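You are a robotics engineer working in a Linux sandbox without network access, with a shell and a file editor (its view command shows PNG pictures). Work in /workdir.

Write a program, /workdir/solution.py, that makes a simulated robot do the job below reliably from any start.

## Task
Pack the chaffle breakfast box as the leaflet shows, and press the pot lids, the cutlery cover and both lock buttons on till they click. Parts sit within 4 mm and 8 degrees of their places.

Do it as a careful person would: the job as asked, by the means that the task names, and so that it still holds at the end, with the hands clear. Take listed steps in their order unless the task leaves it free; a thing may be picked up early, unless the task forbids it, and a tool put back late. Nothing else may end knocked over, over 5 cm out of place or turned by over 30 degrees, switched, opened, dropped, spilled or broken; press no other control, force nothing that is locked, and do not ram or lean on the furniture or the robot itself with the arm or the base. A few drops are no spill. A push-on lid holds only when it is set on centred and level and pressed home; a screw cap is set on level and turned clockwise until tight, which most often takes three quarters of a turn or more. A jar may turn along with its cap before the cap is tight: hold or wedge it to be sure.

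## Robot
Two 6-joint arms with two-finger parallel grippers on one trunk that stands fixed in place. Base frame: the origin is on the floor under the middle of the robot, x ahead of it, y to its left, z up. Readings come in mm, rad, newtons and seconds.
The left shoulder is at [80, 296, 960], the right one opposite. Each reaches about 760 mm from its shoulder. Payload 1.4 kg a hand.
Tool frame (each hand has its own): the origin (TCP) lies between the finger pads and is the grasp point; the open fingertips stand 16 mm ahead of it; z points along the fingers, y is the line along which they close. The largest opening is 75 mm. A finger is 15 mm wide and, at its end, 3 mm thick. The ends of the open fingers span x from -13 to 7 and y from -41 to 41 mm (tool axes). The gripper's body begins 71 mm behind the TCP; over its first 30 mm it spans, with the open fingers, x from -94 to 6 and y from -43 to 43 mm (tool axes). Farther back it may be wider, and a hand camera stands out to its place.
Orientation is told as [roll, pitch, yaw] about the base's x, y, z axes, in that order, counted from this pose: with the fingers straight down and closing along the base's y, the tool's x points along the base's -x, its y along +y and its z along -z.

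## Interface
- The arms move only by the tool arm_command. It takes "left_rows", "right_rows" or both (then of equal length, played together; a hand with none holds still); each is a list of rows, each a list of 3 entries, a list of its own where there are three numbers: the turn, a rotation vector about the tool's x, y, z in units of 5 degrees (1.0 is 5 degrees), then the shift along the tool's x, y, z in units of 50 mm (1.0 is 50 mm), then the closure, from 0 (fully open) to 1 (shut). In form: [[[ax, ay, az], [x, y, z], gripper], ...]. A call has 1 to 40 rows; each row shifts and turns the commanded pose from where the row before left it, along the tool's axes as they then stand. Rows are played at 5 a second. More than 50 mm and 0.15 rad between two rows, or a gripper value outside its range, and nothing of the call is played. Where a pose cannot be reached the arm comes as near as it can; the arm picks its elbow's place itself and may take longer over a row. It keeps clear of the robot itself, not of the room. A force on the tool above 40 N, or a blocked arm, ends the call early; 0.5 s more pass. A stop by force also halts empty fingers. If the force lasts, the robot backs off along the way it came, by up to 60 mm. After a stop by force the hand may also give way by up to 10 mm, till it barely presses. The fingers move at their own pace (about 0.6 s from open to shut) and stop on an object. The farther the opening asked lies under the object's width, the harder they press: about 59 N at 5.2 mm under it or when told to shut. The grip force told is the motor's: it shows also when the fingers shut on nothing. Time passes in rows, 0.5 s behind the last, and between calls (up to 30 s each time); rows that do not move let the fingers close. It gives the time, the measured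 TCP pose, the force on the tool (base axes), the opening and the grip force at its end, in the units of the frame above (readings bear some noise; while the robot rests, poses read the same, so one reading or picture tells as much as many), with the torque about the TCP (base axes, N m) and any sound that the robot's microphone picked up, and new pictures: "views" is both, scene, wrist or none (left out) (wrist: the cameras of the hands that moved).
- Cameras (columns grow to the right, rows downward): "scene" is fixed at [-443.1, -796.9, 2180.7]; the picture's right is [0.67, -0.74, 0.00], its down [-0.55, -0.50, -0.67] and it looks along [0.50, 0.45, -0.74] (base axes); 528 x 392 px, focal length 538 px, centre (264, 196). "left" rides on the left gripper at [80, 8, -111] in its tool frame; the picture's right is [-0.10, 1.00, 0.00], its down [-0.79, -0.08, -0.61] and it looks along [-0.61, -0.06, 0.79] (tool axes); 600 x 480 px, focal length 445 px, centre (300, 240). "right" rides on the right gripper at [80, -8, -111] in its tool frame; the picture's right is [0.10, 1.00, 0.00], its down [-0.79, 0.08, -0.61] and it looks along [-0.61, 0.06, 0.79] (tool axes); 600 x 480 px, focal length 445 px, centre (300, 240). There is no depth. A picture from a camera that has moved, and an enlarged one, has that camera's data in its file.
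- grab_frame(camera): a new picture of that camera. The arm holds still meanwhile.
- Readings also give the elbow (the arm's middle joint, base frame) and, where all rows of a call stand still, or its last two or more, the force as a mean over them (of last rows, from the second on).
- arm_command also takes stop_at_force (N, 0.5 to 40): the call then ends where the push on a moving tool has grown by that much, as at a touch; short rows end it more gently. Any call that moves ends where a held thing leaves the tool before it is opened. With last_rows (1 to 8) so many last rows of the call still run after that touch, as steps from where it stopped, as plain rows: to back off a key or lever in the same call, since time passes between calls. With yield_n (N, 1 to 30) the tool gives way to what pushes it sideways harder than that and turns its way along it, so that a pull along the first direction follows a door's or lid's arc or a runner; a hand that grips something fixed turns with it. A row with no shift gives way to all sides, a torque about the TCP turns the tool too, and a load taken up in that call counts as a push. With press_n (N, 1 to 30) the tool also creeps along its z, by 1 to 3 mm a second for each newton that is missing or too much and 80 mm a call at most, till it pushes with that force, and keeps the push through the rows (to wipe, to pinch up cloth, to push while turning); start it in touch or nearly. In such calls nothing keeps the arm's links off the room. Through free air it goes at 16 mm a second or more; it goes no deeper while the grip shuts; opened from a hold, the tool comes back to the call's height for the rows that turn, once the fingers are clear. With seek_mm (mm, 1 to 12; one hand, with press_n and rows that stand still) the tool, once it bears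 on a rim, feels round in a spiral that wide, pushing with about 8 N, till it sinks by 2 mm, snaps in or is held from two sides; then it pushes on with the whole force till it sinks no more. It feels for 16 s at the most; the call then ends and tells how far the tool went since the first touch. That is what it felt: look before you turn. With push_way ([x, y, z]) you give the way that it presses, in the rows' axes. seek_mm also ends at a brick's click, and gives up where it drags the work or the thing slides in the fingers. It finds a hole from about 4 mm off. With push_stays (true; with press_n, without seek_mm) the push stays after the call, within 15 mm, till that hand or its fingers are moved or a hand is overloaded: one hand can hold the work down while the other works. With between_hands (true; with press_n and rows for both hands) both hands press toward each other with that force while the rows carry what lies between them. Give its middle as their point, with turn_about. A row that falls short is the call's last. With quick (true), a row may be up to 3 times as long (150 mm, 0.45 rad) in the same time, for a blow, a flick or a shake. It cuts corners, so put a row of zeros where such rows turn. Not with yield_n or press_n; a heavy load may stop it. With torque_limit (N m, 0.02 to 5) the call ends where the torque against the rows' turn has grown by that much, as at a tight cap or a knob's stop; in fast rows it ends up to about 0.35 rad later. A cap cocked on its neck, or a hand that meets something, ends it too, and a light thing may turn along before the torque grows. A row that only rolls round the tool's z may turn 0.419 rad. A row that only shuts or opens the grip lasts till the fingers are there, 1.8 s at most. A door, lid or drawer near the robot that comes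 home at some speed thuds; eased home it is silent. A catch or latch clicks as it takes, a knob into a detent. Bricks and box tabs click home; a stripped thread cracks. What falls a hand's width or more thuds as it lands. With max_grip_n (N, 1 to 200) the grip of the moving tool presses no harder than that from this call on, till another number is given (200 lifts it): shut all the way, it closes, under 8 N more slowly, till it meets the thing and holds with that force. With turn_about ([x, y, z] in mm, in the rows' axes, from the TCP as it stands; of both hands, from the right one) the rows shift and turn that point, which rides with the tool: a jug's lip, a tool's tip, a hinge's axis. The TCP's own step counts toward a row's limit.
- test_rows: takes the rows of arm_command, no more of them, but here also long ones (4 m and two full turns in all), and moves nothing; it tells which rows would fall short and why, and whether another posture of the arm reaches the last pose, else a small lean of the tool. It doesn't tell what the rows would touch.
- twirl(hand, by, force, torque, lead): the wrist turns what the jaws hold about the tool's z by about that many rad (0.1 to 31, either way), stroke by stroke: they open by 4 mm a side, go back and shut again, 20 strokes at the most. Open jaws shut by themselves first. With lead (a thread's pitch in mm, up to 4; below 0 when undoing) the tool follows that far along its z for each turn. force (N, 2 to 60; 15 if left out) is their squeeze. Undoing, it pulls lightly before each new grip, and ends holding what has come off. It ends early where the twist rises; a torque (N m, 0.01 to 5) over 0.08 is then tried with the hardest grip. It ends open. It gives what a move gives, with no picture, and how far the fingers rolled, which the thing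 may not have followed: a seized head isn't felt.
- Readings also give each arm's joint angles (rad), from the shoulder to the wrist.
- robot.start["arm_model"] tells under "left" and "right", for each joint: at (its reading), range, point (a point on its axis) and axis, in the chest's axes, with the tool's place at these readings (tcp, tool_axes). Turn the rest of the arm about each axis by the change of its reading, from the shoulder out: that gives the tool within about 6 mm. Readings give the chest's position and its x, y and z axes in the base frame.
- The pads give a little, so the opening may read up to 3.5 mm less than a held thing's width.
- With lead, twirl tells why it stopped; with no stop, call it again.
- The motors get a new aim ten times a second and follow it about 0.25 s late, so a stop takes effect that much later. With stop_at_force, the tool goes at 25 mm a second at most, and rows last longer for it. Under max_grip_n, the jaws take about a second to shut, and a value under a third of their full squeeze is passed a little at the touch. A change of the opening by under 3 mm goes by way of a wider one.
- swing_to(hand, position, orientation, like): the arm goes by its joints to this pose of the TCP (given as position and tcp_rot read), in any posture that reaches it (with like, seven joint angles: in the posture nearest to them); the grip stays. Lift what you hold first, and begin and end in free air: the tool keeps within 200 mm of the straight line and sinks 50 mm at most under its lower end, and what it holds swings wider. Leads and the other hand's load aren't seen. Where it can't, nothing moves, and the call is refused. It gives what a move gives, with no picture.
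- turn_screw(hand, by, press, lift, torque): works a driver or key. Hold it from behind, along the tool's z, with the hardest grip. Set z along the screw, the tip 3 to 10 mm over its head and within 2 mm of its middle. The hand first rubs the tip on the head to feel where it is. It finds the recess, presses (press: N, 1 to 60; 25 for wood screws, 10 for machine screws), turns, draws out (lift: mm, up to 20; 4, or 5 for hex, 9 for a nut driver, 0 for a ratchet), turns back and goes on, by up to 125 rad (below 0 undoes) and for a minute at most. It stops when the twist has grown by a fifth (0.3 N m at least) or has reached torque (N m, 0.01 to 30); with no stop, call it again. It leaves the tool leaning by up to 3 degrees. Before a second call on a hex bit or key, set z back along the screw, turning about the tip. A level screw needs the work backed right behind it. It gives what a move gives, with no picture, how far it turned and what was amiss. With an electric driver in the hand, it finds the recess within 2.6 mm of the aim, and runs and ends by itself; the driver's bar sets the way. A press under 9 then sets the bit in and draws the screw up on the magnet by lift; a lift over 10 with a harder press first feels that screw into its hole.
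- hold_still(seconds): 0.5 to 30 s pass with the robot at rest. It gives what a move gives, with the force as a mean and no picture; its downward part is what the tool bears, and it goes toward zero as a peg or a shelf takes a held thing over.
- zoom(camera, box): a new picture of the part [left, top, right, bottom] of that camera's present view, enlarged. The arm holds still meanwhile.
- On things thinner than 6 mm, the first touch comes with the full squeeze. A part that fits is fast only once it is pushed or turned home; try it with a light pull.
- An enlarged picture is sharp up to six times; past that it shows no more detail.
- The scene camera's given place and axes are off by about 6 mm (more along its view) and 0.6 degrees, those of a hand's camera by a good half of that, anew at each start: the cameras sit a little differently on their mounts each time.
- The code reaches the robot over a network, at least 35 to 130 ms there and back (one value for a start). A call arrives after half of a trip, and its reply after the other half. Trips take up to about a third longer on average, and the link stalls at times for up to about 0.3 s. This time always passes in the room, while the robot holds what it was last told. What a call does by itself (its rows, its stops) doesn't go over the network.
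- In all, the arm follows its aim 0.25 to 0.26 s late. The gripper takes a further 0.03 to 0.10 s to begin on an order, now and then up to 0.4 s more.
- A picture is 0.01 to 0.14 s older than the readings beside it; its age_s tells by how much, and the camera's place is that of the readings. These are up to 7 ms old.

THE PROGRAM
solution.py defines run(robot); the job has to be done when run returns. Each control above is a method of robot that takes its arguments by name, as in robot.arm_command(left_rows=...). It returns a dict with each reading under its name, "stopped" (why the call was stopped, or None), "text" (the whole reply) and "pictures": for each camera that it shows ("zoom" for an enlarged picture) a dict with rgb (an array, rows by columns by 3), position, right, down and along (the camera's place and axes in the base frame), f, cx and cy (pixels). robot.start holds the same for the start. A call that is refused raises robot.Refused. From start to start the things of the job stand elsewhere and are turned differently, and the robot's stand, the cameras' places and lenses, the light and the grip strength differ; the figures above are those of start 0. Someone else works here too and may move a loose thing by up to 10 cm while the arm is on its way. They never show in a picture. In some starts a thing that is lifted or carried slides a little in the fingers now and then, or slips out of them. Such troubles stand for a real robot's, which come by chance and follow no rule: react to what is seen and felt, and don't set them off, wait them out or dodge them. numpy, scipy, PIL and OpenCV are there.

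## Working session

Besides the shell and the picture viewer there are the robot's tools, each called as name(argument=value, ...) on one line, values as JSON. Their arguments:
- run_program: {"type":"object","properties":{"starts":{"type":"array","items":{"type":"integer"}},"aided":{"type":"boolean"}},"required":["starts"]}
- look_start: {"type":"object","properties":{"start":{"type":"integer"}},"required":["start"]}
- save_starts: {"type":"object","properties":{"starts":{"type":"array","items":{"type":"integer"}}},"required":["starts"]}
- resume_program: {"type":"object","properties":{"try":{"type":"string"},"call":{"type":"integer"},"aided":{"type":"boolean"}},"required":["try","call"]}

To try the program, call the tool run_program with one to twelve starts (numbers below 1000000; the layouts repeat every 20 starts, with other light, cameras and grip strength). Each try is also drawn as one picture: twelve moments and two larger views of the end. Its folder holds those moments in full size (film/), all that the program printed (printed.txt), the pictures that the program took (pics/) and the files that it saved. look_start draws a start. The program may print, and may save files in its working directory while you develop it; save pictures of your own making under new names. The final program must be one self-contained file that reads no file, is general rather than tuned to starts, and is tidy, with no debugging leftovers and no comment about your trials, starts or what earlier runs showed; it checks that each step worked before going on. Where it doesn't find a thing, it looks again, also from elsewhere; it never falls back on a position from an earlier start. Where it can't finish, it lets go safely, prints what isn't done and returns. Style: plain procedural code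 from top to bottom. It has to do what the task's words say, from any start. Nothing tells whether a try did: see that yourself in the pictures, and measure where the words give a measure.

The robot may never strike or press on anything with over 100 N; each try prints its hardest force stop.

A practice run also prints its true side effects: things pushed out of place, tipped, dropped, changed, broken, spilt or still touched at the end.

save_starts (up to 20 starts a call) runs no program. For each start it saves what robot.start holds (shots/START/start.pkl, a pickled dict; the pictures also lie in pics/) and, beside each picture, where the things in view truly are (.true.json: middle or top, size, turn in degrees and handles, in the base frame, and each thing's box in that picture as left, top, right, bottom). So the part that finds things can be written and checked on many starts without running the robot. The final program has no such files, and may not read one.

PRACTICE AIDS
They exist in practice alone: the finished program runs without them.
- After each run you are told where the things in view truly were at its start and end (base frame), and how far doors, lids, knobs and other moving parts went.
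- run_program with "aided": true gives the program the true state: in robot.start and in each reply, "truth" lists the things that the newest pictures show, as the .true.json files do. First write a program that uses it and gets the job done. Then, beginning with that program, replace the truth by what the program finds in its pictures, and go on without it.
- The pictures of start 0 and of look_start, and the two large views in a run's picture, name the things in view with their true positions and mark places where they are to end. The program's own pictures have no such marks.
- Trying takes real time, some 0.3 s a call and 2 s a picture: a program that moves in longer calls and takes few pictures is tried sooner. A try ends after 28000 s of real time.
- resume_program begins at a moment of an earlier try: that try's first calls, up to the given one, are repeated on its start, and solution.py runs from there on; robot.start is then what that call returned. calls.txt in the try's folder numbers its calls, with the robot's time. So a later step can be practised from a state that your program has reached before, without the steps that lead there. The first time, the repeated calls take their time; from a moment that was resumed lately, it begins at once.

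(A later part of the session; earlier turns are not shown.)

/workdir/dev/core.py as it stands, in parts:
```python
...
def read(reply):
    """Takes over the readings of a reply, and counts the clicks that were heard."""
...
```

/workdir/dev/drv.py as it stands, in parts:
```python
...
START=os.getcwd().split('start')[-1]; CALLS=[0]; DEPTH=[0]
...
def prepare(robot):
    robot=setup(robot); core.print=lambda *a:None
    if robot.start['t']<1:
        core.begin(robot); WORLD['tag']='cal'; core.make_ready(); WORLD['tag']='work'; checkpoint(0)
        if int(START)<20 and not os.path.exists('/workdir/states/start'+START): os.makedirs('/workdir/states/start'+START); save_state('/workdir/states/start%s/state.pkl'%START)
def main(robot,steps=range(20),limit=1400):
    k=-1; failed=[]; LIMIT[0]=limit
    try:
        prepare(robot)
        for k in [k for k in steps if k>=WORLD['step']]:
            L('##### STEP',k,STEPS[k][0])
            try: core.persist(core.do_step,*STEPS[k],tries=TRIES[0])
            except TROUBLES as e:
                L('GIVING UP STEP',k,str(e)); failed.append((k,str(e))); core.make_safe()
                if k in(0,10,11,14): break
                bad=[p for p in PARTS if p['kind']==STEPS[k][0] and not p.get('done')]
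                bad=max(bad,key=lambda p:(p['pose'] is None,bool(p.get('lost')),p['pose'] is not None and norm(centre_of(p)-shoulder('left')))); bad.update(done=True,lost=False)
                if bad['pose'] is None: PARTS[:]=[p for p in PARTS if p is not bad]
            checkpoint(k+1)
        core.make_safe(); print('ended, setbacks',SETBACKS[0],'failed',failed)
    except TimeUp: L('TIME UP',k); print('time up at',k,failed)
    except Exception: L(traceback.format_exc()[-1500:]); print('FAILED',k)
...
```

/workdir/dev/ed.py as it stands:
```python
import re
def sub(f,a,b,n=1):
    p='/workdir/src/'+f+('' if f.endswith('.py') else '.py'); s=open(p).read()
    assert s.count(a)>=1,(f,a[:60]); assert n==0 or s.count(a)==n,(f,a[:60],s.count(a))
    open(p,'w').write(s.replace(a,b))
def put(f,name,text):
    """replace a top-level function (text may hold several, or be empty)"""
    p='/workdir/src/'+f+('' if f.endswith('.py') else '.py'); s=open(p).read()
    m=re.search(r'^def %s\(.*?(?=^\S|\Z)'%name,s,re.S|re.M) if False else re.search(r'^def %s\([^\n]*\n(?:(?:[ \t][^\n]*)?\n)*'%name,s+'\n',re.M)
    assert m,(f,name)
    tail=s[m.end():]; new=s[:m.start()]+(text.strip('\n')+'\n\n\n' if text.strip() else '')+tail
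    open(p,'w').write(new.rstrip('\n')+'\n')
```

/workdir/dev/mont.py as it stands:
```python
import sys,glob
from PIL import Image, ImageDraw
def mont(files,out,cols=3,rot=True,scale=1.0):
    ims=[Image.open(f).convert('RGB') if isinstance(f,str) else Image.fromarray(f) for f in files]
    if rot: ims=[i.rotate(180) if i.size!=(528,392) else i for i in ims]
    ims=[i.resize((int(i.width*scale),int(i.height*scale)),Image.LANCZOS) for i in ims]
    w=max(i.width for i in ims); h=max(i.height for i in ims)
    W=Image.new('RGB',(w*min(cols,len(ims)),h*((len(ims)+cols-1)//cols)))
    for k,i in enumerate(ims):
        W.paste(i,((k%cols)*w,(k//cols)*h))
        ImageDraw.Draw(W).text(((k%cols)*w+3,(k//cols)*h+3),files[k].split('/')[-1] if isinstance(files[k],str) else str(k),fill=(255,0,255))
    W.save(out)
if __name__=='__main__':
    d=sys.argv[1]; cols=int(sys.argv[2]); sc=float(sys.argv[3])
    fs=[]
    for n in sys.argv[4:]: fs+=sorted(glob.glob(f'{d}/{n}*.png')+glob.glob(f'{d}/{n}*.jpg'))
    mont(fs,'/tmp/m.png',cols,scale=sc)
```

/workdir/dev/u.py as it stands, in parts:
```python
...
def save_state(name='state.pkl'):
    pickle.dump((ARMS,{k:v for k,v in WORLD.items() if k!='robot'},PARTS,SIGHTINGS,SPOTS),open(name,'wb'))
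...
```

```bash
cd /workdir; cat src/j_handling.py
```

```text
# ---------------------------------------------------------------- handling a part

SQUEEZE = {'sausage': 25, 'chaffle': 25, 'syrup pot': 35, 'cheese pot': 35}
ENTRY = {'long divider': 58, 'short divider': 58, 'sausage': 9, 'ice pack': 58, 'chaffle': 15, 'syrup pot': 7, 'cheese pot': 7,
         'pot lid': 9, 'lid': 16, 'button': 11, 'fork': 13, 'spoon': 13, 'cover': 10}
PRESSED = ('pot lid', 'button', 'cover')
NUDGES = np.array(sorted(itertools.product(range(-4, 5), (-1.5, 0, 1.5), range(-5, 3)), key=lambda v: norm(np.multiply(v, [1, 2, 1]))))


def hands_for(pose):
    return [hand for hand in SIDE if norm((pose[:3, 3] - shoulder(hand))[:2]) < 800]


def hover_over(hand, tool, least, maps):
    """The lowest pose, at least so far above a tool pose, in which the hand and its load are clear of everything."""
    tools = shift(z=np.r_[np.arange(least, 135, 8), np.arange(least, 0, -8)]) @ tool
    q = solve_joints(hand, tools)
    good = np.flatnonzero(joint_room(hand, q) > 0.005)
    if not len(good):
        return tool
    return tools[good[np.minimum(headroom(hand, q[good], maps), 4).argmax()]]


def rise(hand, least=HOVER, speed=90.):
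    slide(hand, hover_over(hand, tool_pose(hand), least, relief()), speed)


def lower(hand, goal, heights, point=(0, 0, 0)):
    """Goes down by way of heights above a pose until something is in the way; tells how far above the pose it ends."""
    for height in heights:
        slide(hand, shift(z=height) @ goal, 40.)
        left = (apply(tool_pose(hand), [point]) - apply(goal, [point]))[0, 2]
        if left > height + 5.5:
            break
    return left


def press(hand, goal, point, heard):
    """Pushes a point that rides with the tool down, harder and harder, until there has been a new click."""
    arm, aside = ARMS[hand], np.zeros(3)
    for force in (6, 11, 16, 21, 26):
        spot = apply(tool_pose(hand), [point])[0]
        miss = spot - apply(goal, [point])[0]
        aside = aside - 0.5 * miss * [1, 1, 0]
        q = solve_joints(hand, shift(*aside[:2], miss[2]) @ goal)
        if joint_room(hand, q) < 0 or norm(miss[:2]) > 6 or WORLD['heard'] > heard:
            break
        torques = joint_screws(hand, links(hand, q)).T @ np.r_[0, 0, -force, np.cross(spot, [0, 0, -force])]
        aim = np.clip(read_joints(hand, q) + arm['sag'] + torques / STIFFNESS + STICTION * np.tanh(torques / 500), LOW, HIGH)
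        if norm((links(hand, aim)[6] - links(hand, arm['q'])[6])[:3, 3]) > 80:
            break
        send(hand, in_rows(hand, [arm['aim'], aim], 0.15), rest=1)
    slide(hand, shift(z=1) @ goal)


def press_home(part):
    """Presses on top of a part with the shut fingertips; tells whether it clicked."""
    top, maps, heard = centre_of(part) + [0, 0, KINDS[part['kind']]['size'][2] / 2], relief(), WORLD['heard']
    tools = screw(RANDOM.normal(size=(2000, 6)) * [0, 0, 0, 0.3, 0.3, 0]) @ about(2, RANDOM.uniform(0, 2 * np.pi, 2000)) @ about(1, np.pi)
    tools = shift(*top) @ tools @ shift(z=-FINGERTIP)
    marks = {hand: rate(hand, shift(z=8) @ tools, 0., 0., maps, HOVER) for hand in SIDE}
    hand = max(marks, key=lambda h: marks[h].max())
    if not np.isfinite(marks[hand].max()):
        return False
    tool, tip = tools[marks[hand].argmax()], (0, 0, FINGERTIP)
    grip(hand, 0)
    travel(hand, solve_joints(hand, hover_over(hand, tool, 25, maps)), maps)
    settle(hand, shift(z=6) @ tool, 1., 4, point=tip)
    lower(hand, tool, (-3,), tip)
    press(hand, tool, tip, heard)
    rise(hand)
    return WORLD['heard'] > heard


def attach(hand, part, grips, grasp):
    """Notes that a hand holds a part; of the turns that leave the part alike, it is taken to be upright to the hand."""
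    grasps = grasp @ KINDS[part['kind']]['alike']
    part.update(hand=hand, on=None, grasp=grasps[grasps[:, 2, 2].round(3).argmin()], which=grips['which'][0], width=grips['width'][0], seen=False)
    ARMS[hand]['part'] = part


def let_go(hand, spare):
    """Opens the fingers so much wider than their part; where something is in their way, they ease off from it."""
    part = ARMS[hand]['part']
    update_held()
    grip(hand, part['width'] + spare)
    if ARMS[hand]['opening'] < min(part['width'] + spare, FULL_OPENING) - 1.2:
        grip(hand, ARMS[hand]['opening'] - 1)
    ARMS[hand]['part'] = part['hand'] = None


def in_hand(part):
    """The grip in which a part is held, as a table of one."""
    return dict(which=np.array([part['which']]), grip=inverse(part['grasp'])[None], width=np.array([part['width']]), mark=np.zeros(1))


def feels(hand, width):
    """Whether the shut fingers have something of about this width between them."""
    return ARMS[hand]['opening'] > max(width - 8, 0.9)


def check_hold(part):
    """Gives the part up for lost unless it is felt between the fingers."""
    hand = part['hand']
    if not feels(hand, part['width']):
        let_go(hand, 15)
        part['lost'] = True
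        raise Setback(f'the {part["kind"]} is not in the {hand} hand')


def last_look(hand, part, tool, maps):
    """Finds a part anew from close to a tool pose; returns what leads from the hand's computed pose to its true one."""
    views, base = [look_ahead(hand, part, hover_over(hand, tool, HOVER, maps), maps)], part.get('on')
    loose = 1.5 if part['pose'][2, 3] > TABLE + 1.5 and not base or part['kind'] in ('chaffle', 'sausage') else 0.5
    warps, supports = observe(views, bearers(base) + [(part, resting(part, 3, 3, loose))])
    if supports[-1] < (0.55 if 'divider' in part['kind'] else 0.42):
        lowest(part)['lost'] = part['lost'] = True
        raise Setback(f'the {part["kind"]} is not where it was')
    return warps[hand]


def grab(hand, part, grips):
    """Brings the fingers round a part, after a last look at it, and shuts them; returns the part's pose in the hand."""
    name, maps = part['kind'], relief()
    tool, opening = (v[0, 0] for v in taking(part, maps)['tools'](grips, grips['take']))
    on_part, before, width, span = inverse(part['pose']) @ tool, centre_of(part), grips['width'][0], grips['span'][0]
    grip(hand, opening)
    warp = last_look(hand, part, tool, maps)
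    nudges, maps = on_part @ shift(*NUDGES.T * (1 if KINDS[name]['size'][2] > 40 else 0.3)), relief()
    serves = (comfort(hand, inverse(warp) @ part['pose'] @ nudges) > 0) & (clearance(part['pose'] @ nudges, np.full(len(nudges), opening), maps) > 0)
    if not serves.any() or norm(centre_of(part) - before) > 25:
        raise Setback(f'the {name} has shifted')
    on_part = nudges[serves.argmax()]
    goal = inverse(warp) @ part['pose'] @ on_part
    hover = hover_over(hand, goal, HOVER, maps)
    if norm(unscrew(inverse(tool_pose(hand)) @ hover) * [1, 1, 1, 100, 100, 100]) > 10:
        travel(hand, solve_joints(hand, hover), maps)
    depth = max(apply(part['pose'], KINDS[name]['hull'])[:, 2].max() - apply(goal, fingers(opening))[:, 2].min(), 0)
    settle(hand, shift(z=min(depth + 4, HOVER)) @ goal, 1.2, 3)
    if lower(hand, goal, np.linspace(depth, 0, int(depth / 14) + 2)[1:]) > 5:
        raise Setback(f'the fingers met something beside the {name}')
    settle(hand, goal, 1., 3, 30.)
    grip(hand, 0, min(SQUEEZE.get(name, 200), 200 if grips['sound'][0] else 15))
    turn = unscrew(inverse(grips['grip'][0]) @ grips['tool'][0]) * np.clip((span - ARMS[hand]['opening']) / max(span - width - 2, 0.1), 0, 1)
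    grasp = screw(unscrew(inverse(tool_pose(hand)) @ goal) * [1, 0, 1, 0, 1, 0]) @ screw(turn) @ inverse(on_part)
    pushed = lowest(part) if lowest(part)['kind'] == 'stand' else part
    follow(pushed, upright(tool_pose(hand) @ grasp @ inverse(part['pose']), centre_of(part)) @ pushed['pose'])
    if not feels(hand, width) or ARMS[hand]['opening'] > span + 5:
        grip(hand, opening)
        raise Setback(f'the fingers did not shut on the {name}')
    attach(hand, part, grips, grasp)
    return grasp


def upright(move, point):
    """What is left of a move if a point keeps its height and only turns about the vertical count."""
    return shift(*apply(move, [point])[0, :2], 0) @ about(2, unscrew(move)[5]) @ shift(*-point[:2], 0)


def pick_up(hand, part, grips):
    """Lifts a part. One that has to turn into the fingers is held lightly until it hangs free."""
    grab(hand, part, grips)
    if not grips['sound'][0]:
        slide(hand, hover_over(hand, tool_pose(hand), 30 if 'divider' in part['kind'] else 12, [WORLD['fixtures']]), 30.)
        grip(hand, 0, SQUEEZE.get(part['kind'], 40))
    rise(hand, HOVER if grips['sound'][0] else 25, 60.)
    check_hold(part)
    part['seen'] = find_in_hand(part, [take(hand)])


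def drag(hand, tool, load, pose):
    """Draws what the hand holds over the table, which brings a load to a pose, and lets go."""
    handle = ARMS[hand]['part']
    before = handle['pose']
    try:
        slide(hand, shift(z=1) @ tool, 45.)
        settle(hand, tool, 1.5, 2, 30.)
    finally:
        let_go(hand, 12)
        handle['pose'] = before
        follow(load, pose)
    rise(hand)


def fetch(part):
    """Turns the stand with a far divider toward the arm and draws it nearer, though not far from its place."""
    stand, maps = part['on'], relief()
    options = [(hand, handle, picks(hand, handle, maps)) for handle in riders(stand) for hand in hands_for(handle['pose'])]
    hand, handle, grips = max(options, key=lambda option: top_mark(option[2]))
    if not len(grips['mark']):
        raise Setback(f'no hand can get hold of the {part["kind"]}')
    place = stand.setdefault('place', stand['pose'])
    grasp = grab(hand, handle, some_of(grips, [0]))
    handle['on'] = stand
    handle_on, part_on = (inverse(stand['pose']) @ p['pose'] for p in (handle, part))
    if ARMS[hand]['opening'] < grips['width'][0] + 3:
        grip(hand, 0)
    middle = centre_of(stand)[:2]
    ahead, turn = RANDOM.uniform([0, -1], [1, 1], (2500, 2)).T * RANDOM.choice([0.4, 1], 2500)
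    ahead[0] = turn[0] = 0
    across = stand['pose'][:2, 1] * np.sign(stand['pose'][:2, 1] @ (shoulder(hand)[:2] - middle))
    moves = (about(2, 0.3 * turn)[:, :2, :2] @ across) * 45 * ahead[:, None]
    poses = shift(*(middle + moves).T, 0) @ about(2, 0.6 * turn) @ shift(*-middle, 0) @ stand['pose']
    away, strayed = (poses @ part_on)[:, :2, 3] - shoulder(hand)[:2], unscrew(inverse(place) @ poses)
    askew = np.arccos(np.minimum(abs((unit(away) * (poses @ part_on)[:, :2, 0]).sum(1)), 1))
    worth = -np.maximum(norm(away), 490) / 25 - 2 * askew * np.clip((norm(away) - 500) / 80, 0, 1) - 0.2 * abs(turn)
    worth -= np.maximum(norm(strayed[:, :2]) - 38, 0) + np.maximum(abs(strayed[:, 5]) / DEG - 22, 0)
    tools, start = poses @ handle_on @ inverse(grasp), tool_pose(hand)
    cloud, maps = with_riders(stand)['cloud'], relief([stand, *riders(stand)])
    for share in (1, 0.75, 0.5, 0.25):
        some = np.flatnonzero(np.isfinite(worth))
        between = start @ screw(share * unscrew(inverse(start) @ tools[some]))
        free = above(shift(z=3) @ stand['pose'] @ screw(share * unscrew(inverse(stand['pose']) @ poses[some])), cloud, maps[1]) > 0
        free &= (comfort(hand, between) > 0) & (comfort(hand, shift(z=HOVER * (share == 1)) @ between) > 0)
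        free[free] = clearance(shift(z=2) @ between[free], np.full(free.sum(), grips['width'][0] + 12 * (share == 1)), maps) > 0
        worth[some[~free]] = -np.inf
    best = worth.argmax()
    drag(hand, tools[best] if np.isfinite(worth[best]) else start, stand, poses[best])
    look_for(stand)


def hand_over(part, plan):
    """Passes a part to the other hand."""
    giver, name, grips = part['hand'], part['kind'], plan['taken']
    taker, maps, width, back = OTHER[giver], relief(), grips['width'][0], backing(name, grips['grip'][0])
    grip(taker, width + 18)
    travel(giver, solve_joints(giver, plan['pose'] @ inverse(part['grasp'])), maps)
    travel(taker, solve_joints(taker, plan['pose'] @ grips['grip'][0] @ shift(z=-back - 30)), maps, rest=1)
    views, before = [take(giver), take(taker)], inverse(part['grasp'])
    check_hold(part)
    find_in_hand(part, views)
    warps, _ = observe(views, [(part, gripped(part))])
    if norm(unscrew(part['grasp'] @ before) * [1, 1, 1, 30, 30, 30]) > 6:
        raise Setback(f'the {name} has slid in the fingers')
    goal = inverse(warps[taker]) @ warps[giver] @ part['pose'] @ grips['grip'][0]
    there = all(norm(settle(taker, goal @ shift(z=-way), 1.2, 4, 40.)) < 4 for way in (back, 0))
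    if there:
        grip(taker, 0, SQUEEZE.get(name, 200))
    if not there or not feels(taker, width) or ARMS[taker]['opening'] > width + 5:
        grip(taker, width + 18)
        withdraw(taker, back + 30)
        raise Setback(f'the {taker} hand did not get the {name}')
    back = backing(name, inverse(part['grasp']))
    let_go(giver, 14)
    attach(taker, part, grips, inverse(grips['grip'][0]))
    withdraw(giver, back + 30)
    travel(giver, home(giver), maps)
    check_hold(part)


def withdraw(hand, way):
    """Goes back along the fingers, so far or as far as the arm can."""
    tools = tool_pose(hand) @ shift(z=-np.arange(way, 0, -5))
    slide(hand, tools[(joint_room(hand, solve_joints(hand, tools)) > 0).argmax()], 80.)


def way_down(part, task):
    """The best way of setting a part down as it is held, in a table that is empty if there is none."""
    best = with_task(part['hand'], in_hand(part), task, more=6)
    if len(best['mark']):
        best = together(best, with_task(part['hand'], in_hand(part), task, best['leave'], more=4))
    return best_of(best, 1)


def look_at_both(hand, part, busy):
    """Pictures of a part from both hands; if it is held, also of where it will be at the given joint angles."""
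    update_held()
    cloud = KINDS[part['kind']]['cloud']
    cloud = cloud[::len(cloud) // 20 + 1]
    spots = np.vstack([apply(links(hand, q)[6] @ part['grasp'], cloud) for q in busy] if part['hand'] else [apply(part['pose'], cloud)])
    return watch(OTHER[hand], spots + [0, 0, 1], busy, around(part)) + [take(hand)]


def set_down(part, task, way, base=None):
    """Sets a held part down: into a seat on a base, or on the table."""
    hand, name = part['hand'], part['kind']
    pose, drop = task['poses'](way)[0], task['drop'](way)[0]
    seat = inverse(base['pose']) @ pose if base else pose
    entry = max(ENTRY[name] if base else 0, drop)
    maps, heard = relief(), WORLD['heard']
    tool = shift(z=drop) @ pose @ inverse(part['grasp'])
    travel(hand, solve_joints(hand, hover_over(hand, tool, max(task['lift'] - drop, 10), maps)), maps, rest=1)
    for attempt in range(6):
        before = inverse(part['grasp'])
        both = base or attempt or not part['seen']
        views = look_at_both(hand, part, [true_joints(hand), solve_joints(hand, tool)]) if both else [take(hand)]
        check_hold(part)
        part['seen'] = find_in_hand(part, views, 0.85 if attempt else 0.7)
        if not part['seen'] and base and attempt:
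            part['astray'] = True
            raise Setback(f'the {name} is not to be seen in the hand')
        warps, supports = observe(views, bearers(base) + [(part, gripped(part))])
        if base and max(supports[:2 if base['kind'] == 'lid' else 1]) < 0.4:
            WORLD['box']['lost'] = True
            raise Setback('the box is not where it was')
        slid = norm(unscrew(part['grasp'] @ before) * [1, 1, 1, 40, 40, 40]) > 5
        goal = inverse(warps[hand]) @ (base['pose'] if base else np.eye(4)) @ seat @ inverse(part['grasp'])
        if comfort(hand, shift(z=drop) @ goal) < 0 or slid and not np.isfinite(task['judge'](hand, in_hand(part), way)).all():
            raise Setback(f'the {name} has slid in the fingers')
        goal = shift(*RANDOM.normal(size=2) * 0.4 * max(attempt - 1, 0)) @ goal
        point = apply(part['grasp'], [KINDS[name]['middle']])[0]
        settle(hand, shift(z=entry + 4) @ goal, 0.6 if base else 2., 9, 50., point)
        end = drop if drop > 0.5 else -3.5
        heights = [h for h in (entry - 2, entry - 7, *np.linspace(entry - 7, end, int(entry / 16) + 2)[1:-1]) if h > end + 2] + [end]
        left = lower(hand, goal, heights, point)
        if left < (drop + 3 if base else 7) or name in PRESSED and base:
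            break
        slide(hand, shift(z=max(entry, left) + 10) @ goal)
        if attempt and not base and part['seen']:
            stamp(WORLD['fixtures'], moved(pose, [solid(block(-25, 25, -25, 25, 0, left))]))
            raise Setback(f'something is in the way of the {name}')
    else:
        rise(hand, 10)
        raise Setback(f'the {name} does not go in')
    if name in PRESSED and base:
        press(hand, goal, point, heard)
    elif drop <= 0.5:
        slide(hand, shift(z=(tool_pose(hand) - goal)[2, 3]) @ goal)
    let_go(hand, RELEASE.get(name, 4) if base else 10)
    part.update(pose=(base['pose'] if base else np.eye(4)) @ seat, on=base, seat=seat, clicked=WORLD['heard'] > heard)
    rise(hand, 40)
```

```bash
cd /workdir; cat src/i_observing.py
```

```text
# ---------------------------------------------------------------- close looks

def follow(part, pose):
    """Gives a part a new pose; what sits on it goes along."""
    for rider in PARTS:
        if rider.get('on') is part:
            follow(rider, pose @ inverse(part['pose']) @ rider['pose'])
    part['pose'] = pose


def update_held():
    for hand, arm in ARMS.items():
        if arm['part']:
            arm['part']['pose'] = tool_pose(hand) @ arm['part']['grasp']


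def around(part, distance=200):
    """The solids of the other parts that may hide it."""
    return solids_of(near(centre_of(part), [p for p in PARTS if p is not part and p['pose'] is not None], distance))


def resting(part, mm=2., degrees=2., loose=0.4):
    """The prior for a part that stands on something; loose is how far its height and lean may differ."""
    return prior_at(part['pose'], KINDS[part['kind']]['middle'], np.eye(4), mm, mm, loose, loose / 2, loose / 2, degrees)


def gripped(part, mm=1.5, degrees=1.5):
    """The prior for a part between the fingers."""
    return prior_at(part['pose'], inverse(part['grasp'])[:3, 3], tool_pose(part['hand']), mm, 0.8, mm, 1.2, degrees, 1.2)


def bearers(base):
    """A part and what it sits on, with their priors, from the bottom up; one that has been packed starts from its seat."""
    if base is None:
        return []
    if base.get('done'):
        follow(base, base['on']['pose'] @ base['seat'])
    spreads = {'box': (1.5, 0.6, 0.2), 'lid': (0.7, 0.4, 0.3)}.get(base['kind'], (1.5, 2))
    return bearers(base.get('on')) + [(base, resting(base, *spreads))]


def fit_part(part, views, prior, reaches=(10, 7, 5, 3, 2, 2), start=None):
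    return track(KINDS[part['kind']], part['pose'] if start is None else start, views, prior, reaches, around(part), part['pose'])


def fit_widely(part, views, prior, pose):
    """Fits a part that is expected at a pose, from several starts if the first fit is poor."""
    shape, others = KINDS[part['kind']], around(part)
    best = first = track(shape, pose, views, prior, (10, 7, 5, 3, 2, 2), others)
    for move in np.kron(np.eye(6)[[1, 0, 5]], [[1], [-1]]) * [3 + 0.06 * shape['size'][0], 4, 0, 0, 0, 0.06]:
        if best[2] > 0.68 or first[3] <= 25:
            break
        fit = track(shape, pose @ screw(move), views, prior, (13, 9, 6, 4, 2, 2), others, pose)
        if fit[2] > max(best[2], first[2] + 0.12, 0.5) and fit[3] > 0.6 * first[3]:
            best = fit
    return best


def observe(views, things):
    """Corrects the poses of parts by what the hands see from where they stand.

    Each part comes with its prior, which holds it to the one before it if it sits on that.
    Returns for each hand what leads from its computed pose to its true one, and for each part
    the share of its outline that was found (1 where too little of it is in sight to tell).
    """
    update_held()
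    n, hands, supports, move = 6 * len(things), list(SIDE), [], np.eye(4)
    H = block_diag(np.zeros((n, n)), *[np.linalg.inv(spread_at(tool_pose(h), 0.8, 0.2)) for h in hands])
    g, floor = np.zeros(n + 12), np.linalg.inv(weights(0.15, 0.15, 0.15, 0.1, 0.1, 0.1))
    for k, (part, prior) in enumerate(things):
        local, own, borne = adjoint(inverse(part['pose'])), np.eye(6, n + 12, 6 * k), k > 0 and part.get('on') is things[k - 1][0]
        J = own - local @ adjoint(part['on']['pose']) @ np.eye(6, n + 12, 6 * k - 6) if borne else own
        H, move = H + J.T @ prior @ J, move if borne else np.eye(4)
        pose, _, support, count, evidence = fit_widely(part, views, prior, move @ part['pose'])
        supports.append(support if count > 25 else 1.)
        if support > 0.35:
            move, offset = pose @ inverse(part['pose']), unscrew(inverse(part['pose']) @ pose)
            for view, information, pull in evidence:
                J = own + sum(sign * local @ np.eye(6, n + 12, n + 6 * hands.index(h)) for h, sign in ((part['hand'], 1), (view['hand'], -1)) if h)
                term = np.linalg.solve(np.eye(6) + information @ floor, np.c_[information, pull + information @ offset])
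                H, g = H + J.T @ term[:, :6] @ J, g + J.T @ term[:, 6]
    steps = np.linalg.solve(H, g).reshape(-1, 6)
    for (part, _), pose in zip(things, [part['pose'] @ screw(step) for (part, _), step in zip(things, steps)]):
        follow(part, pose)
        if part['hand']:
            part['grasp'] = inverse(tool_pose(part['hand'])) @ pose
    tools = {h: tool_pose(h) for h in hands}
    return {h: tools[h] @ screw(adjoint(inverse(tools[h])) @ step) @ inverse(tools[h]) for h, step in zip(hands, steps[-2:])}, supports


def riders(part):
    return [other for other in PARTS if other.get('on') is part and other['pose'] is not None]


def with_riders(part):
    """The shape of a part together with all that sits on it."""
    shape = dict(KINDS[part['kind']])
    for rider in riders(part):
        M, more = inverse(part['pose']) @ rider['pose'], with_riders(rider)
        shape.update(outlines=shape['outlines'] + [(apply(M, corners), colour) for corners, colour in more['outlines']],
                     solids=shape['solids'] + moved(M, more['solids']), colour=shape['colour'] + '+' + more['colour'],
                     **{key: np.vstack([shape[key], apply(M, more[key])]) for key in ('hull', 'cloud')})
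    return shape


def lowest(part):
    return lowest(part['on']) if part.get('on') else part


def find_again(part, views, reach=20):
    """Finds a part that has been pushed by about so far, with what sits on it; tells whether it did."""
    shape, middle = with_riders(part), centre_of(part)
    others = solids_of([p for p in near(middle, standing([part]), 200) if lowest(p) is not part and lowest(part) is not p])
    x, y, yaw = (RANDOM.normal(size=(50 * reach, 3)) * [reach, reach, 0.35] * RANDOM.choice([0.3, 1], (50 * reach, 3))).T
    poses = shift(middle[0] + x, middle[1] + y, middle[2]) @ about(2, yaw) @ shift(*-middle) @ part['pose']
    spread = adjoint(inverse(part['pose']) @ shift(*middle))[:, [0, 1, 5]] * [5, 5, 0.07]
    hunted = hunt(shape, poses, views, [hunting_maps(view, shape, others) for view in views], spread, rounds=4)[0]
    fits = []
    for pose in [*hunted[:12:4], *poses[np.argsort(np.hypot(x, y) + 60 * abs(yaw))[:600:50]]]:
        prior = prior_at(pose, shape['middle'], np.eye(4), 12, 12, 0.5, 0.5, 0.5, 12)
        fits.append(track(shape, pose, views, prior, (18, 12, 8, 5, 3, 2, 2), others))
        if fits[-1][2] > 0.7 and fits[-1][3] > 40:
            break
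    pose, _, support, count, _ = max(fits, key=lambda fit: fit[2] * min(fit[3], 40))
    if support > 0.55 and count > 25:
        follow(part, pose)
    return support > 0.55 and count > 25


def find_in_hand(part, views, enough=0.7):
    """Whether a part is seen between the fingers; finds it there if it has slid or turned."""
    update_held()
    shape, tool = KINDS[part['kind']], tool_pose(part['hand'])
    loose = prior_at(part['pose'], inverse(part['grasp'])[:3, 3], tool, 12, 1.2, 12, 2, 20, 2)
    unmoved, best = fit_part(part, views, gripped(part)), fit_part(part, views, loose, (16, 12, 8, 5, 3, 2, 2))
    if max(unmoved[2], best[2]) < enough:
        moves = RANDOM.normal(size=(1200, 6)) * [9, 0.5, 9, 0.02, 0.3, 0.02] * RANDOM.choice([0.4, 1, 2], (1200, 1))
        starts, spread = tool @ screw(moves) @ part['grasp'], adjoint(inverse(part['grasp'])) * [4, 0.5, 4, 0.02, 0.1, 0.02]
        hunted = hunt(shape, starts, views, [hunting_maps(view, shape) for view in views], spread)[0]
        for start in [*hunted[:9:3], *starts[abs(moves[:, 4]) < 0.25][:10 * len(views)]]:
            best = max(best, fit_part(part, views, loose, (16, 12, 8, 5, 3, 2, 2), start), key=lambda fit: fit[2] * min(fit[3], 40))
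            if best[2] > enough + 0.05:
                break
    if best[2] > max(unmoved[2] + (0.04 if len(views) > 1 else 0.2), 0.48):
        part['grasp'] = inverse(tool) @ best[0]
    return max(unmoved[2], best[2]) > 0.48


def watch(hand, points, busy, hiding):
    """A picture of points from beside the other arm, which takes the given joint angles meanwhile; none if it cannot be had."""
    maps, other, middle = relief(), OTHER[hand], points.mean(0)
    q = np.vstack([true_joints(hand), camera_choices(hand, middle, (200, 450), maps)])
    for angles in busy:
        q = q[arm_gap(hand, q, angles) > 38]
    if not len(q):
        return []
    seen, rays = in_sight(hand, q, points)
    across = norm(np.cross(unit(rays.mean(1)), unit(middle - (tool_pose(other) @ mount(other))[:3, 3])))
    sideways = abs(unit(rays.mean(1)) @ tool_pose(other)[:3, 1])
    marks = 0.7 * across + 0.5 * sideways - norm(rays.mean(1)) / 400 - 0.15 * effort(hand, q) + 0.2 * (effort(hand, q) == 0)
    some = np.argsort(-marks - 3 * seen.mean(1) + RANDOM.normal(size=len(q)) * 0.3 * (effort(hand, q) > 0))[:60]
    solids = hiding + arm_solids(other, links(other, true_joints(other)), ARMS[other]['opening'])
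    shown = [(seen[k] & ~hidden(points, points[0] - rays[k, 0], solids)).mean() for k in some]
    q = q[some[np.argsort(-marks[some] - 3 * np.array(shown))]]
    if effort(hand, q[0]) == 0:
        return [take(hand)]
    try:
        return [look_from(hand, q, maps)]
    except Setback:
        return []


def table_corners():
    return [f(np.argwhere(WORLD['table']), 0) + ORIGIN for f in (np.min, np.max)]


def look_ahead(hand, part, tool, maps):
    """A picture of a part, not too flat, from a pose that differs no more than need be from that of a tool."""
    moves = RANDOM.normal(size=(900, 6)) * [40, 40, 25, 0.25, 0.25, 0.25] * np.linspace(0, 1.8, 900)[:, None]
    turns = screw(moves * [0, 0, 0, 1, 1, 1])
    q = solve_joints(hand, shift(*(tool[:3, 3] + moves[:, :3]).T) @ turns @ shift(*-tool[:3, 3]) @ tool)
    good = np.flatnonzero(joint_room(hand, q) > 0.004)
    good = good[(headroom(hand, q[good], maps) > 3.9) & (body_gap(hand, q[good]) > 0)]
    if not len(good):
        return take(hand)
    seen, rays = in_sight(hand, q[good], apply(part['pose'], KINDS[part['kind']]['cloud']))
    marks = np.minimum(seen.mean(1), 0.75) + 1.5 * np.minimum(-unit(rays.mean(1))[:, 2], 0.45) - norm(moves[good] / [400, 400, 400, 2.5, 2.5, 2.5])
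    return look_from(hand, q[good[np.argsort(-marks)]], maps)


def over_box(point, margin=0):
    return (abs(apply(inverse(WORLD['box']['pose']), [point])[0, :2]) < np.array([111, 83]) + margin).all()


def find_anyhow(name, views, low, high):
    """The pose of a part that may lean or lie on other things, in a list that is empty if it is not found."""
    shape, others = KINDS[name], standing()
    maps = [hunting_maps(view, shape, solids_of([p for p in others if KINDS[p['kind']]['colour'] == shape['colour']])) for view in views]
    points, shown, seen = RANDOM.uniform([*low, TABLE + 5], [*high, TABLE + 100], (80000, 3)), 0, 1
    for view, (colour, free) in zip(views, maps):
        u = pixels(view, apply(inverse(view['pose']), points)) + 1
        shown, seen = shown + lookup(free, u) * lookup(colour, u), seen + lookup(free, u)
    points = points[np.argsort(-shown / seen)[:int(shape['size'][0] * 3)]]
    points = points[RANDOM.integers(len(points), size=6000)] + RANDOM.normal(size=(6000, 3)) * 0.08 * shape['size'][0] * [1, 1, 0.3]
    leans = RANDOM.normal(size=(6000, 6)) * [0, 0, 0, 1, 1, 0] * RANDOM.choice([0.1, 0.6], (6000, 1))
    poses = screw(leans) @ about(2, RANDOM.uniform(0, 2 * np.pi, 6000)) @ shape['rests'][RANDOM.integers(len(shape['rests']), size=6000)]
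    poses = shift(*(points - apply(poses, [shape['middle']])[:, 0]).T) @ poses
    spread, fits = adjoint(shift(*shape['middle'])) * [6, 6, 6, 0.15, 0.15, 0.15], []
    for some in np.split(poses, 6):
        pose = hunt(shape, some, views, maps, spread, 7, 8)[0][0]
        middle = apply(pose, [shape['middle']])[0]
        prior = prior_at(pose, shape['middle'], np.eye(4), 10, 10, 10, 12, 12, 12)
        pose, _, support, count, _ = track(shape, pose, best_views(views, middle), prior, (14, 10, 7, 5, 3, 2, 2), solids_of(near(middle, others)))
        if support > 0.5 and count > 30 and not clashes(shape, pose, others):
            fits.append((support + np.mean([overlap(view, m, shape, pose[None])[0] for view, m in zip(views, maps)]), pose))
    return [pose for mark, pose in sorted(fits, key=lambda fit: -fit[0])[:1] if mark > 0.62]


def surroundings(part):
    return [np.clip(centre_of(part)[:2] + way, *table_corners()) for way in (-140, 140)]


def look_for_bearer(part):
    """Finds a part that bears others, and tells of those whether they are still on it."""
    for _ in range(3):
        views = best_views(survey(*surroundings(part), 3), centre_of(part), 4)
        if views and (find_again(part, views, 15) or find_again(part, views, 70) or fit_part(part, views, resting(part))[2] > 0.5):
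            for rider in [rider for rider in riders(part) if not rider.get('done')]:
                rider['lost'] = observe(views, bearers(part) + [(rider, resting(rider, 3, 3, 1))])[1][-1] < 0.55
            return
    if part['kind'] != 'stand':
        raise Setback(f'the {part["kind"]} is not to be seen')


def look_for(part):
    """Finds a part that is not where it was: first nearby, then all over the table."""
    name, stretches = part['kind'], [(*table_corners(), 2)] * 2
    if name in ('box', 'stand') or riders(part):
        return look_for_bearer(part)
    for low, high, times in stretches if part['pose'] is None else [(*surroundings(part), 3)] + stretches:
        part['pose'], views = None, survey(low, high, times)
        found = [pose for pose in find(name, views, low - 40, high + 40) if not over_box(pose[:3, 3])]
        for pose in found or find_anyhow(name, views, low - 40, high + 40):
            part.update(pose=pose, found=True)
            stands = [p for p in near(centre_of(part), standing(), 70) if p['kind'] == 'stand' and 'divider' in name and pose[2, 2] > 0.9]
            part['on'] = WORLD['box'] if over_box(centre_of(part)) else stands[0] if stands else None
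            return None
    raise Setback(f'the {name} is not to be seen')
```

```bash
cd /workdir; python3 - <<'E'
import sys; sys.path.insert(0,'dev')
from ed import *
s=open('dev/drv.py').read()
a=s.index("        if int(START)<20 and"); b=s.index("def main")
s=s[:a]+"        d='/workdir/states/start%d'%(int(START)%20); os.makedirs(d,exist_ok=True); save_state(d+'/state.pkl')\n"+s[b:]
open('dev/drv.py','w').write(s)
E
cat dev/u.py | head -60; df -h /workdir | tail -1; du -sh runs ck; free -m
```

```text
import os; os.environ['OMP_NUM_THREADS']='1'; os.environ['OPENBLAS_NUM_THREADS']='1'
import core
from core import *
import pickle,time
from mont import mont
cv2.setNumThreads(1)
np.set_printoptions(precision=2, suppress=True, linewidth=200)
def reset():
    SPOTS.clear(); ARMS.clear(); SIGHTINGS.clear(); PARTS.clear(); WORLD.clear()
    for h in SIDE: ARMS[h]=dict(slack=np.zeros(6),errors=ERROR_MEANS.copy(),casts=[],sag=np.zeros(6),closure=0.,part=None); set_errors(h,ERROR_MEANS.copy())
    WORLD.update(heard=0,box=dict(kind='box',pose=None,hand=None))
def rgb_of(view): return view['rgb'] if 'rgb' in view else np.clip((view['soft']/512)**2-4,0,255).astype(np.uint8)
def draw(view,items,s=1.,im=None,blockers=()):
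    if im is None: im=cv2.resize(rgb_of(view),None,fx=s,fy=s,interpolation=cv2.INTER_CUBIC)
    for shape,pose,*col in items:
        P=outline(view,pose,shape,list(blockers),3)
        for p in linearised(view,pose,P)[0]: cv2.circle(im,tuple(int(round(a)) for a in ((p+.5)*s-.5)*16),10,col[0] if col else (255,0,255),-1,cv2.LINE_AA,4)
    return im
LOG=[]
def log(*a):
    with open('log.txt','a') as f: print('%6.1f #%d'%(WORLD.get('t') or 0,len(LOG)),*a,file=f)
def record(keep=True):
    """log every picture (png) with arm states and truth"""
    orig=core.make_view; oread=core.read
    def rd(reply):
        if 'truth' in reply: WORLD['truth']=reply['truth']
        WORLD['t']=reply.get('t',WORLD.get('t'))
        return oread(reply)
    def mv(hand,pic):
        v=orig(hand,pic); v['n']=len(LOG)
        e=dict(hand=hand,f=pic['f'],cx=pic['cx'],cy=pic['cy'],png=cv2.imencode('.png',pic['rgb'],[cv2.IMWRITE_PNG_COMPRESSION,1])[1],states=v['states'],truth=WORLD.get('truth'),tag=WORLD.get('tag'),t=WORLD.get('t'))
        LOG.append(None)
        with open('views.pkl','ab') as f: pickle.dump(e,f)
        return v
    core.make_view=mv; core.read=rd
def entries(d):
    out=[]
    with open(d+'/views.pkl','rb') as f:
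        while True:
            try: out.append(pickle.load(f))
            except EOFError: return out
def view_of(e):
    for h,(q,sl,o) in e['states'].items(): ARMS[h].update(q=q,slack=sl,opening=o)
    rgb=cv2.imdecode(e['png'],1); v=core.make_view(e['hand'],dict(rgb=rgb,f=e['f'],cx=e['cx'],cy=e['cy'])); v['rgb']=rgb
    return v
def save_state(name='state.pkl'):
    pickle.dump((ARMS,{k:v for k,v in WORLD.items() if k!='robot'},PARTS,SIGHTINGS,SPOTS),open(name,'wb'))
def load_state(name):
    a,w,p,s,*sp=pickle.load(open(name,'rb')); ARMS.clear(); ARMS.update(a); WORLD.update(w); PARTS[:]=p; SIGHTINGS[:]=s
    for h,a in ARMS.items(): set_errors(h,np.r_[a['errors'],np.zeros(35-len(a['errors']))])
    if sp: SPOTS[:]=sp[0]
    else: SPOTS[:]=WORLD.pop('spots'); SIGHTINGS[:]=[(h,q,sl,[(k,seen,spread)]) for h,q,sl,k,seen,spread in s]
def show_cal():
    for h,a in ARMS.items(): e=a['errors']; print(h,sum(s[0]==h for s in SIGHTINGS),e[:3],*np.degrees(e[3:6])[None],*np.degrees(e[6:30]).reshape(-1,6),e[30:])
def residuals():
    R=[]
    for hand,q,slack,things in SIGHTINGS:
        C=camera_model(hand,q,slack)[0]
        for k,seen,spread in things:
            m=inverse(seen)@inverse(C)@SPOTS[k]; a=seen[:3,3]; b=(inverse(C)@SPOTS[k])[:3,3]
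/dev/vda        252G  6.4G   75G   8% /
4.7G	runs
21M	ck
               total        used        free      shared  buff/cache   available
Mem:            3987         364        3472          13         382        3623
Swap:              0           0           0
```

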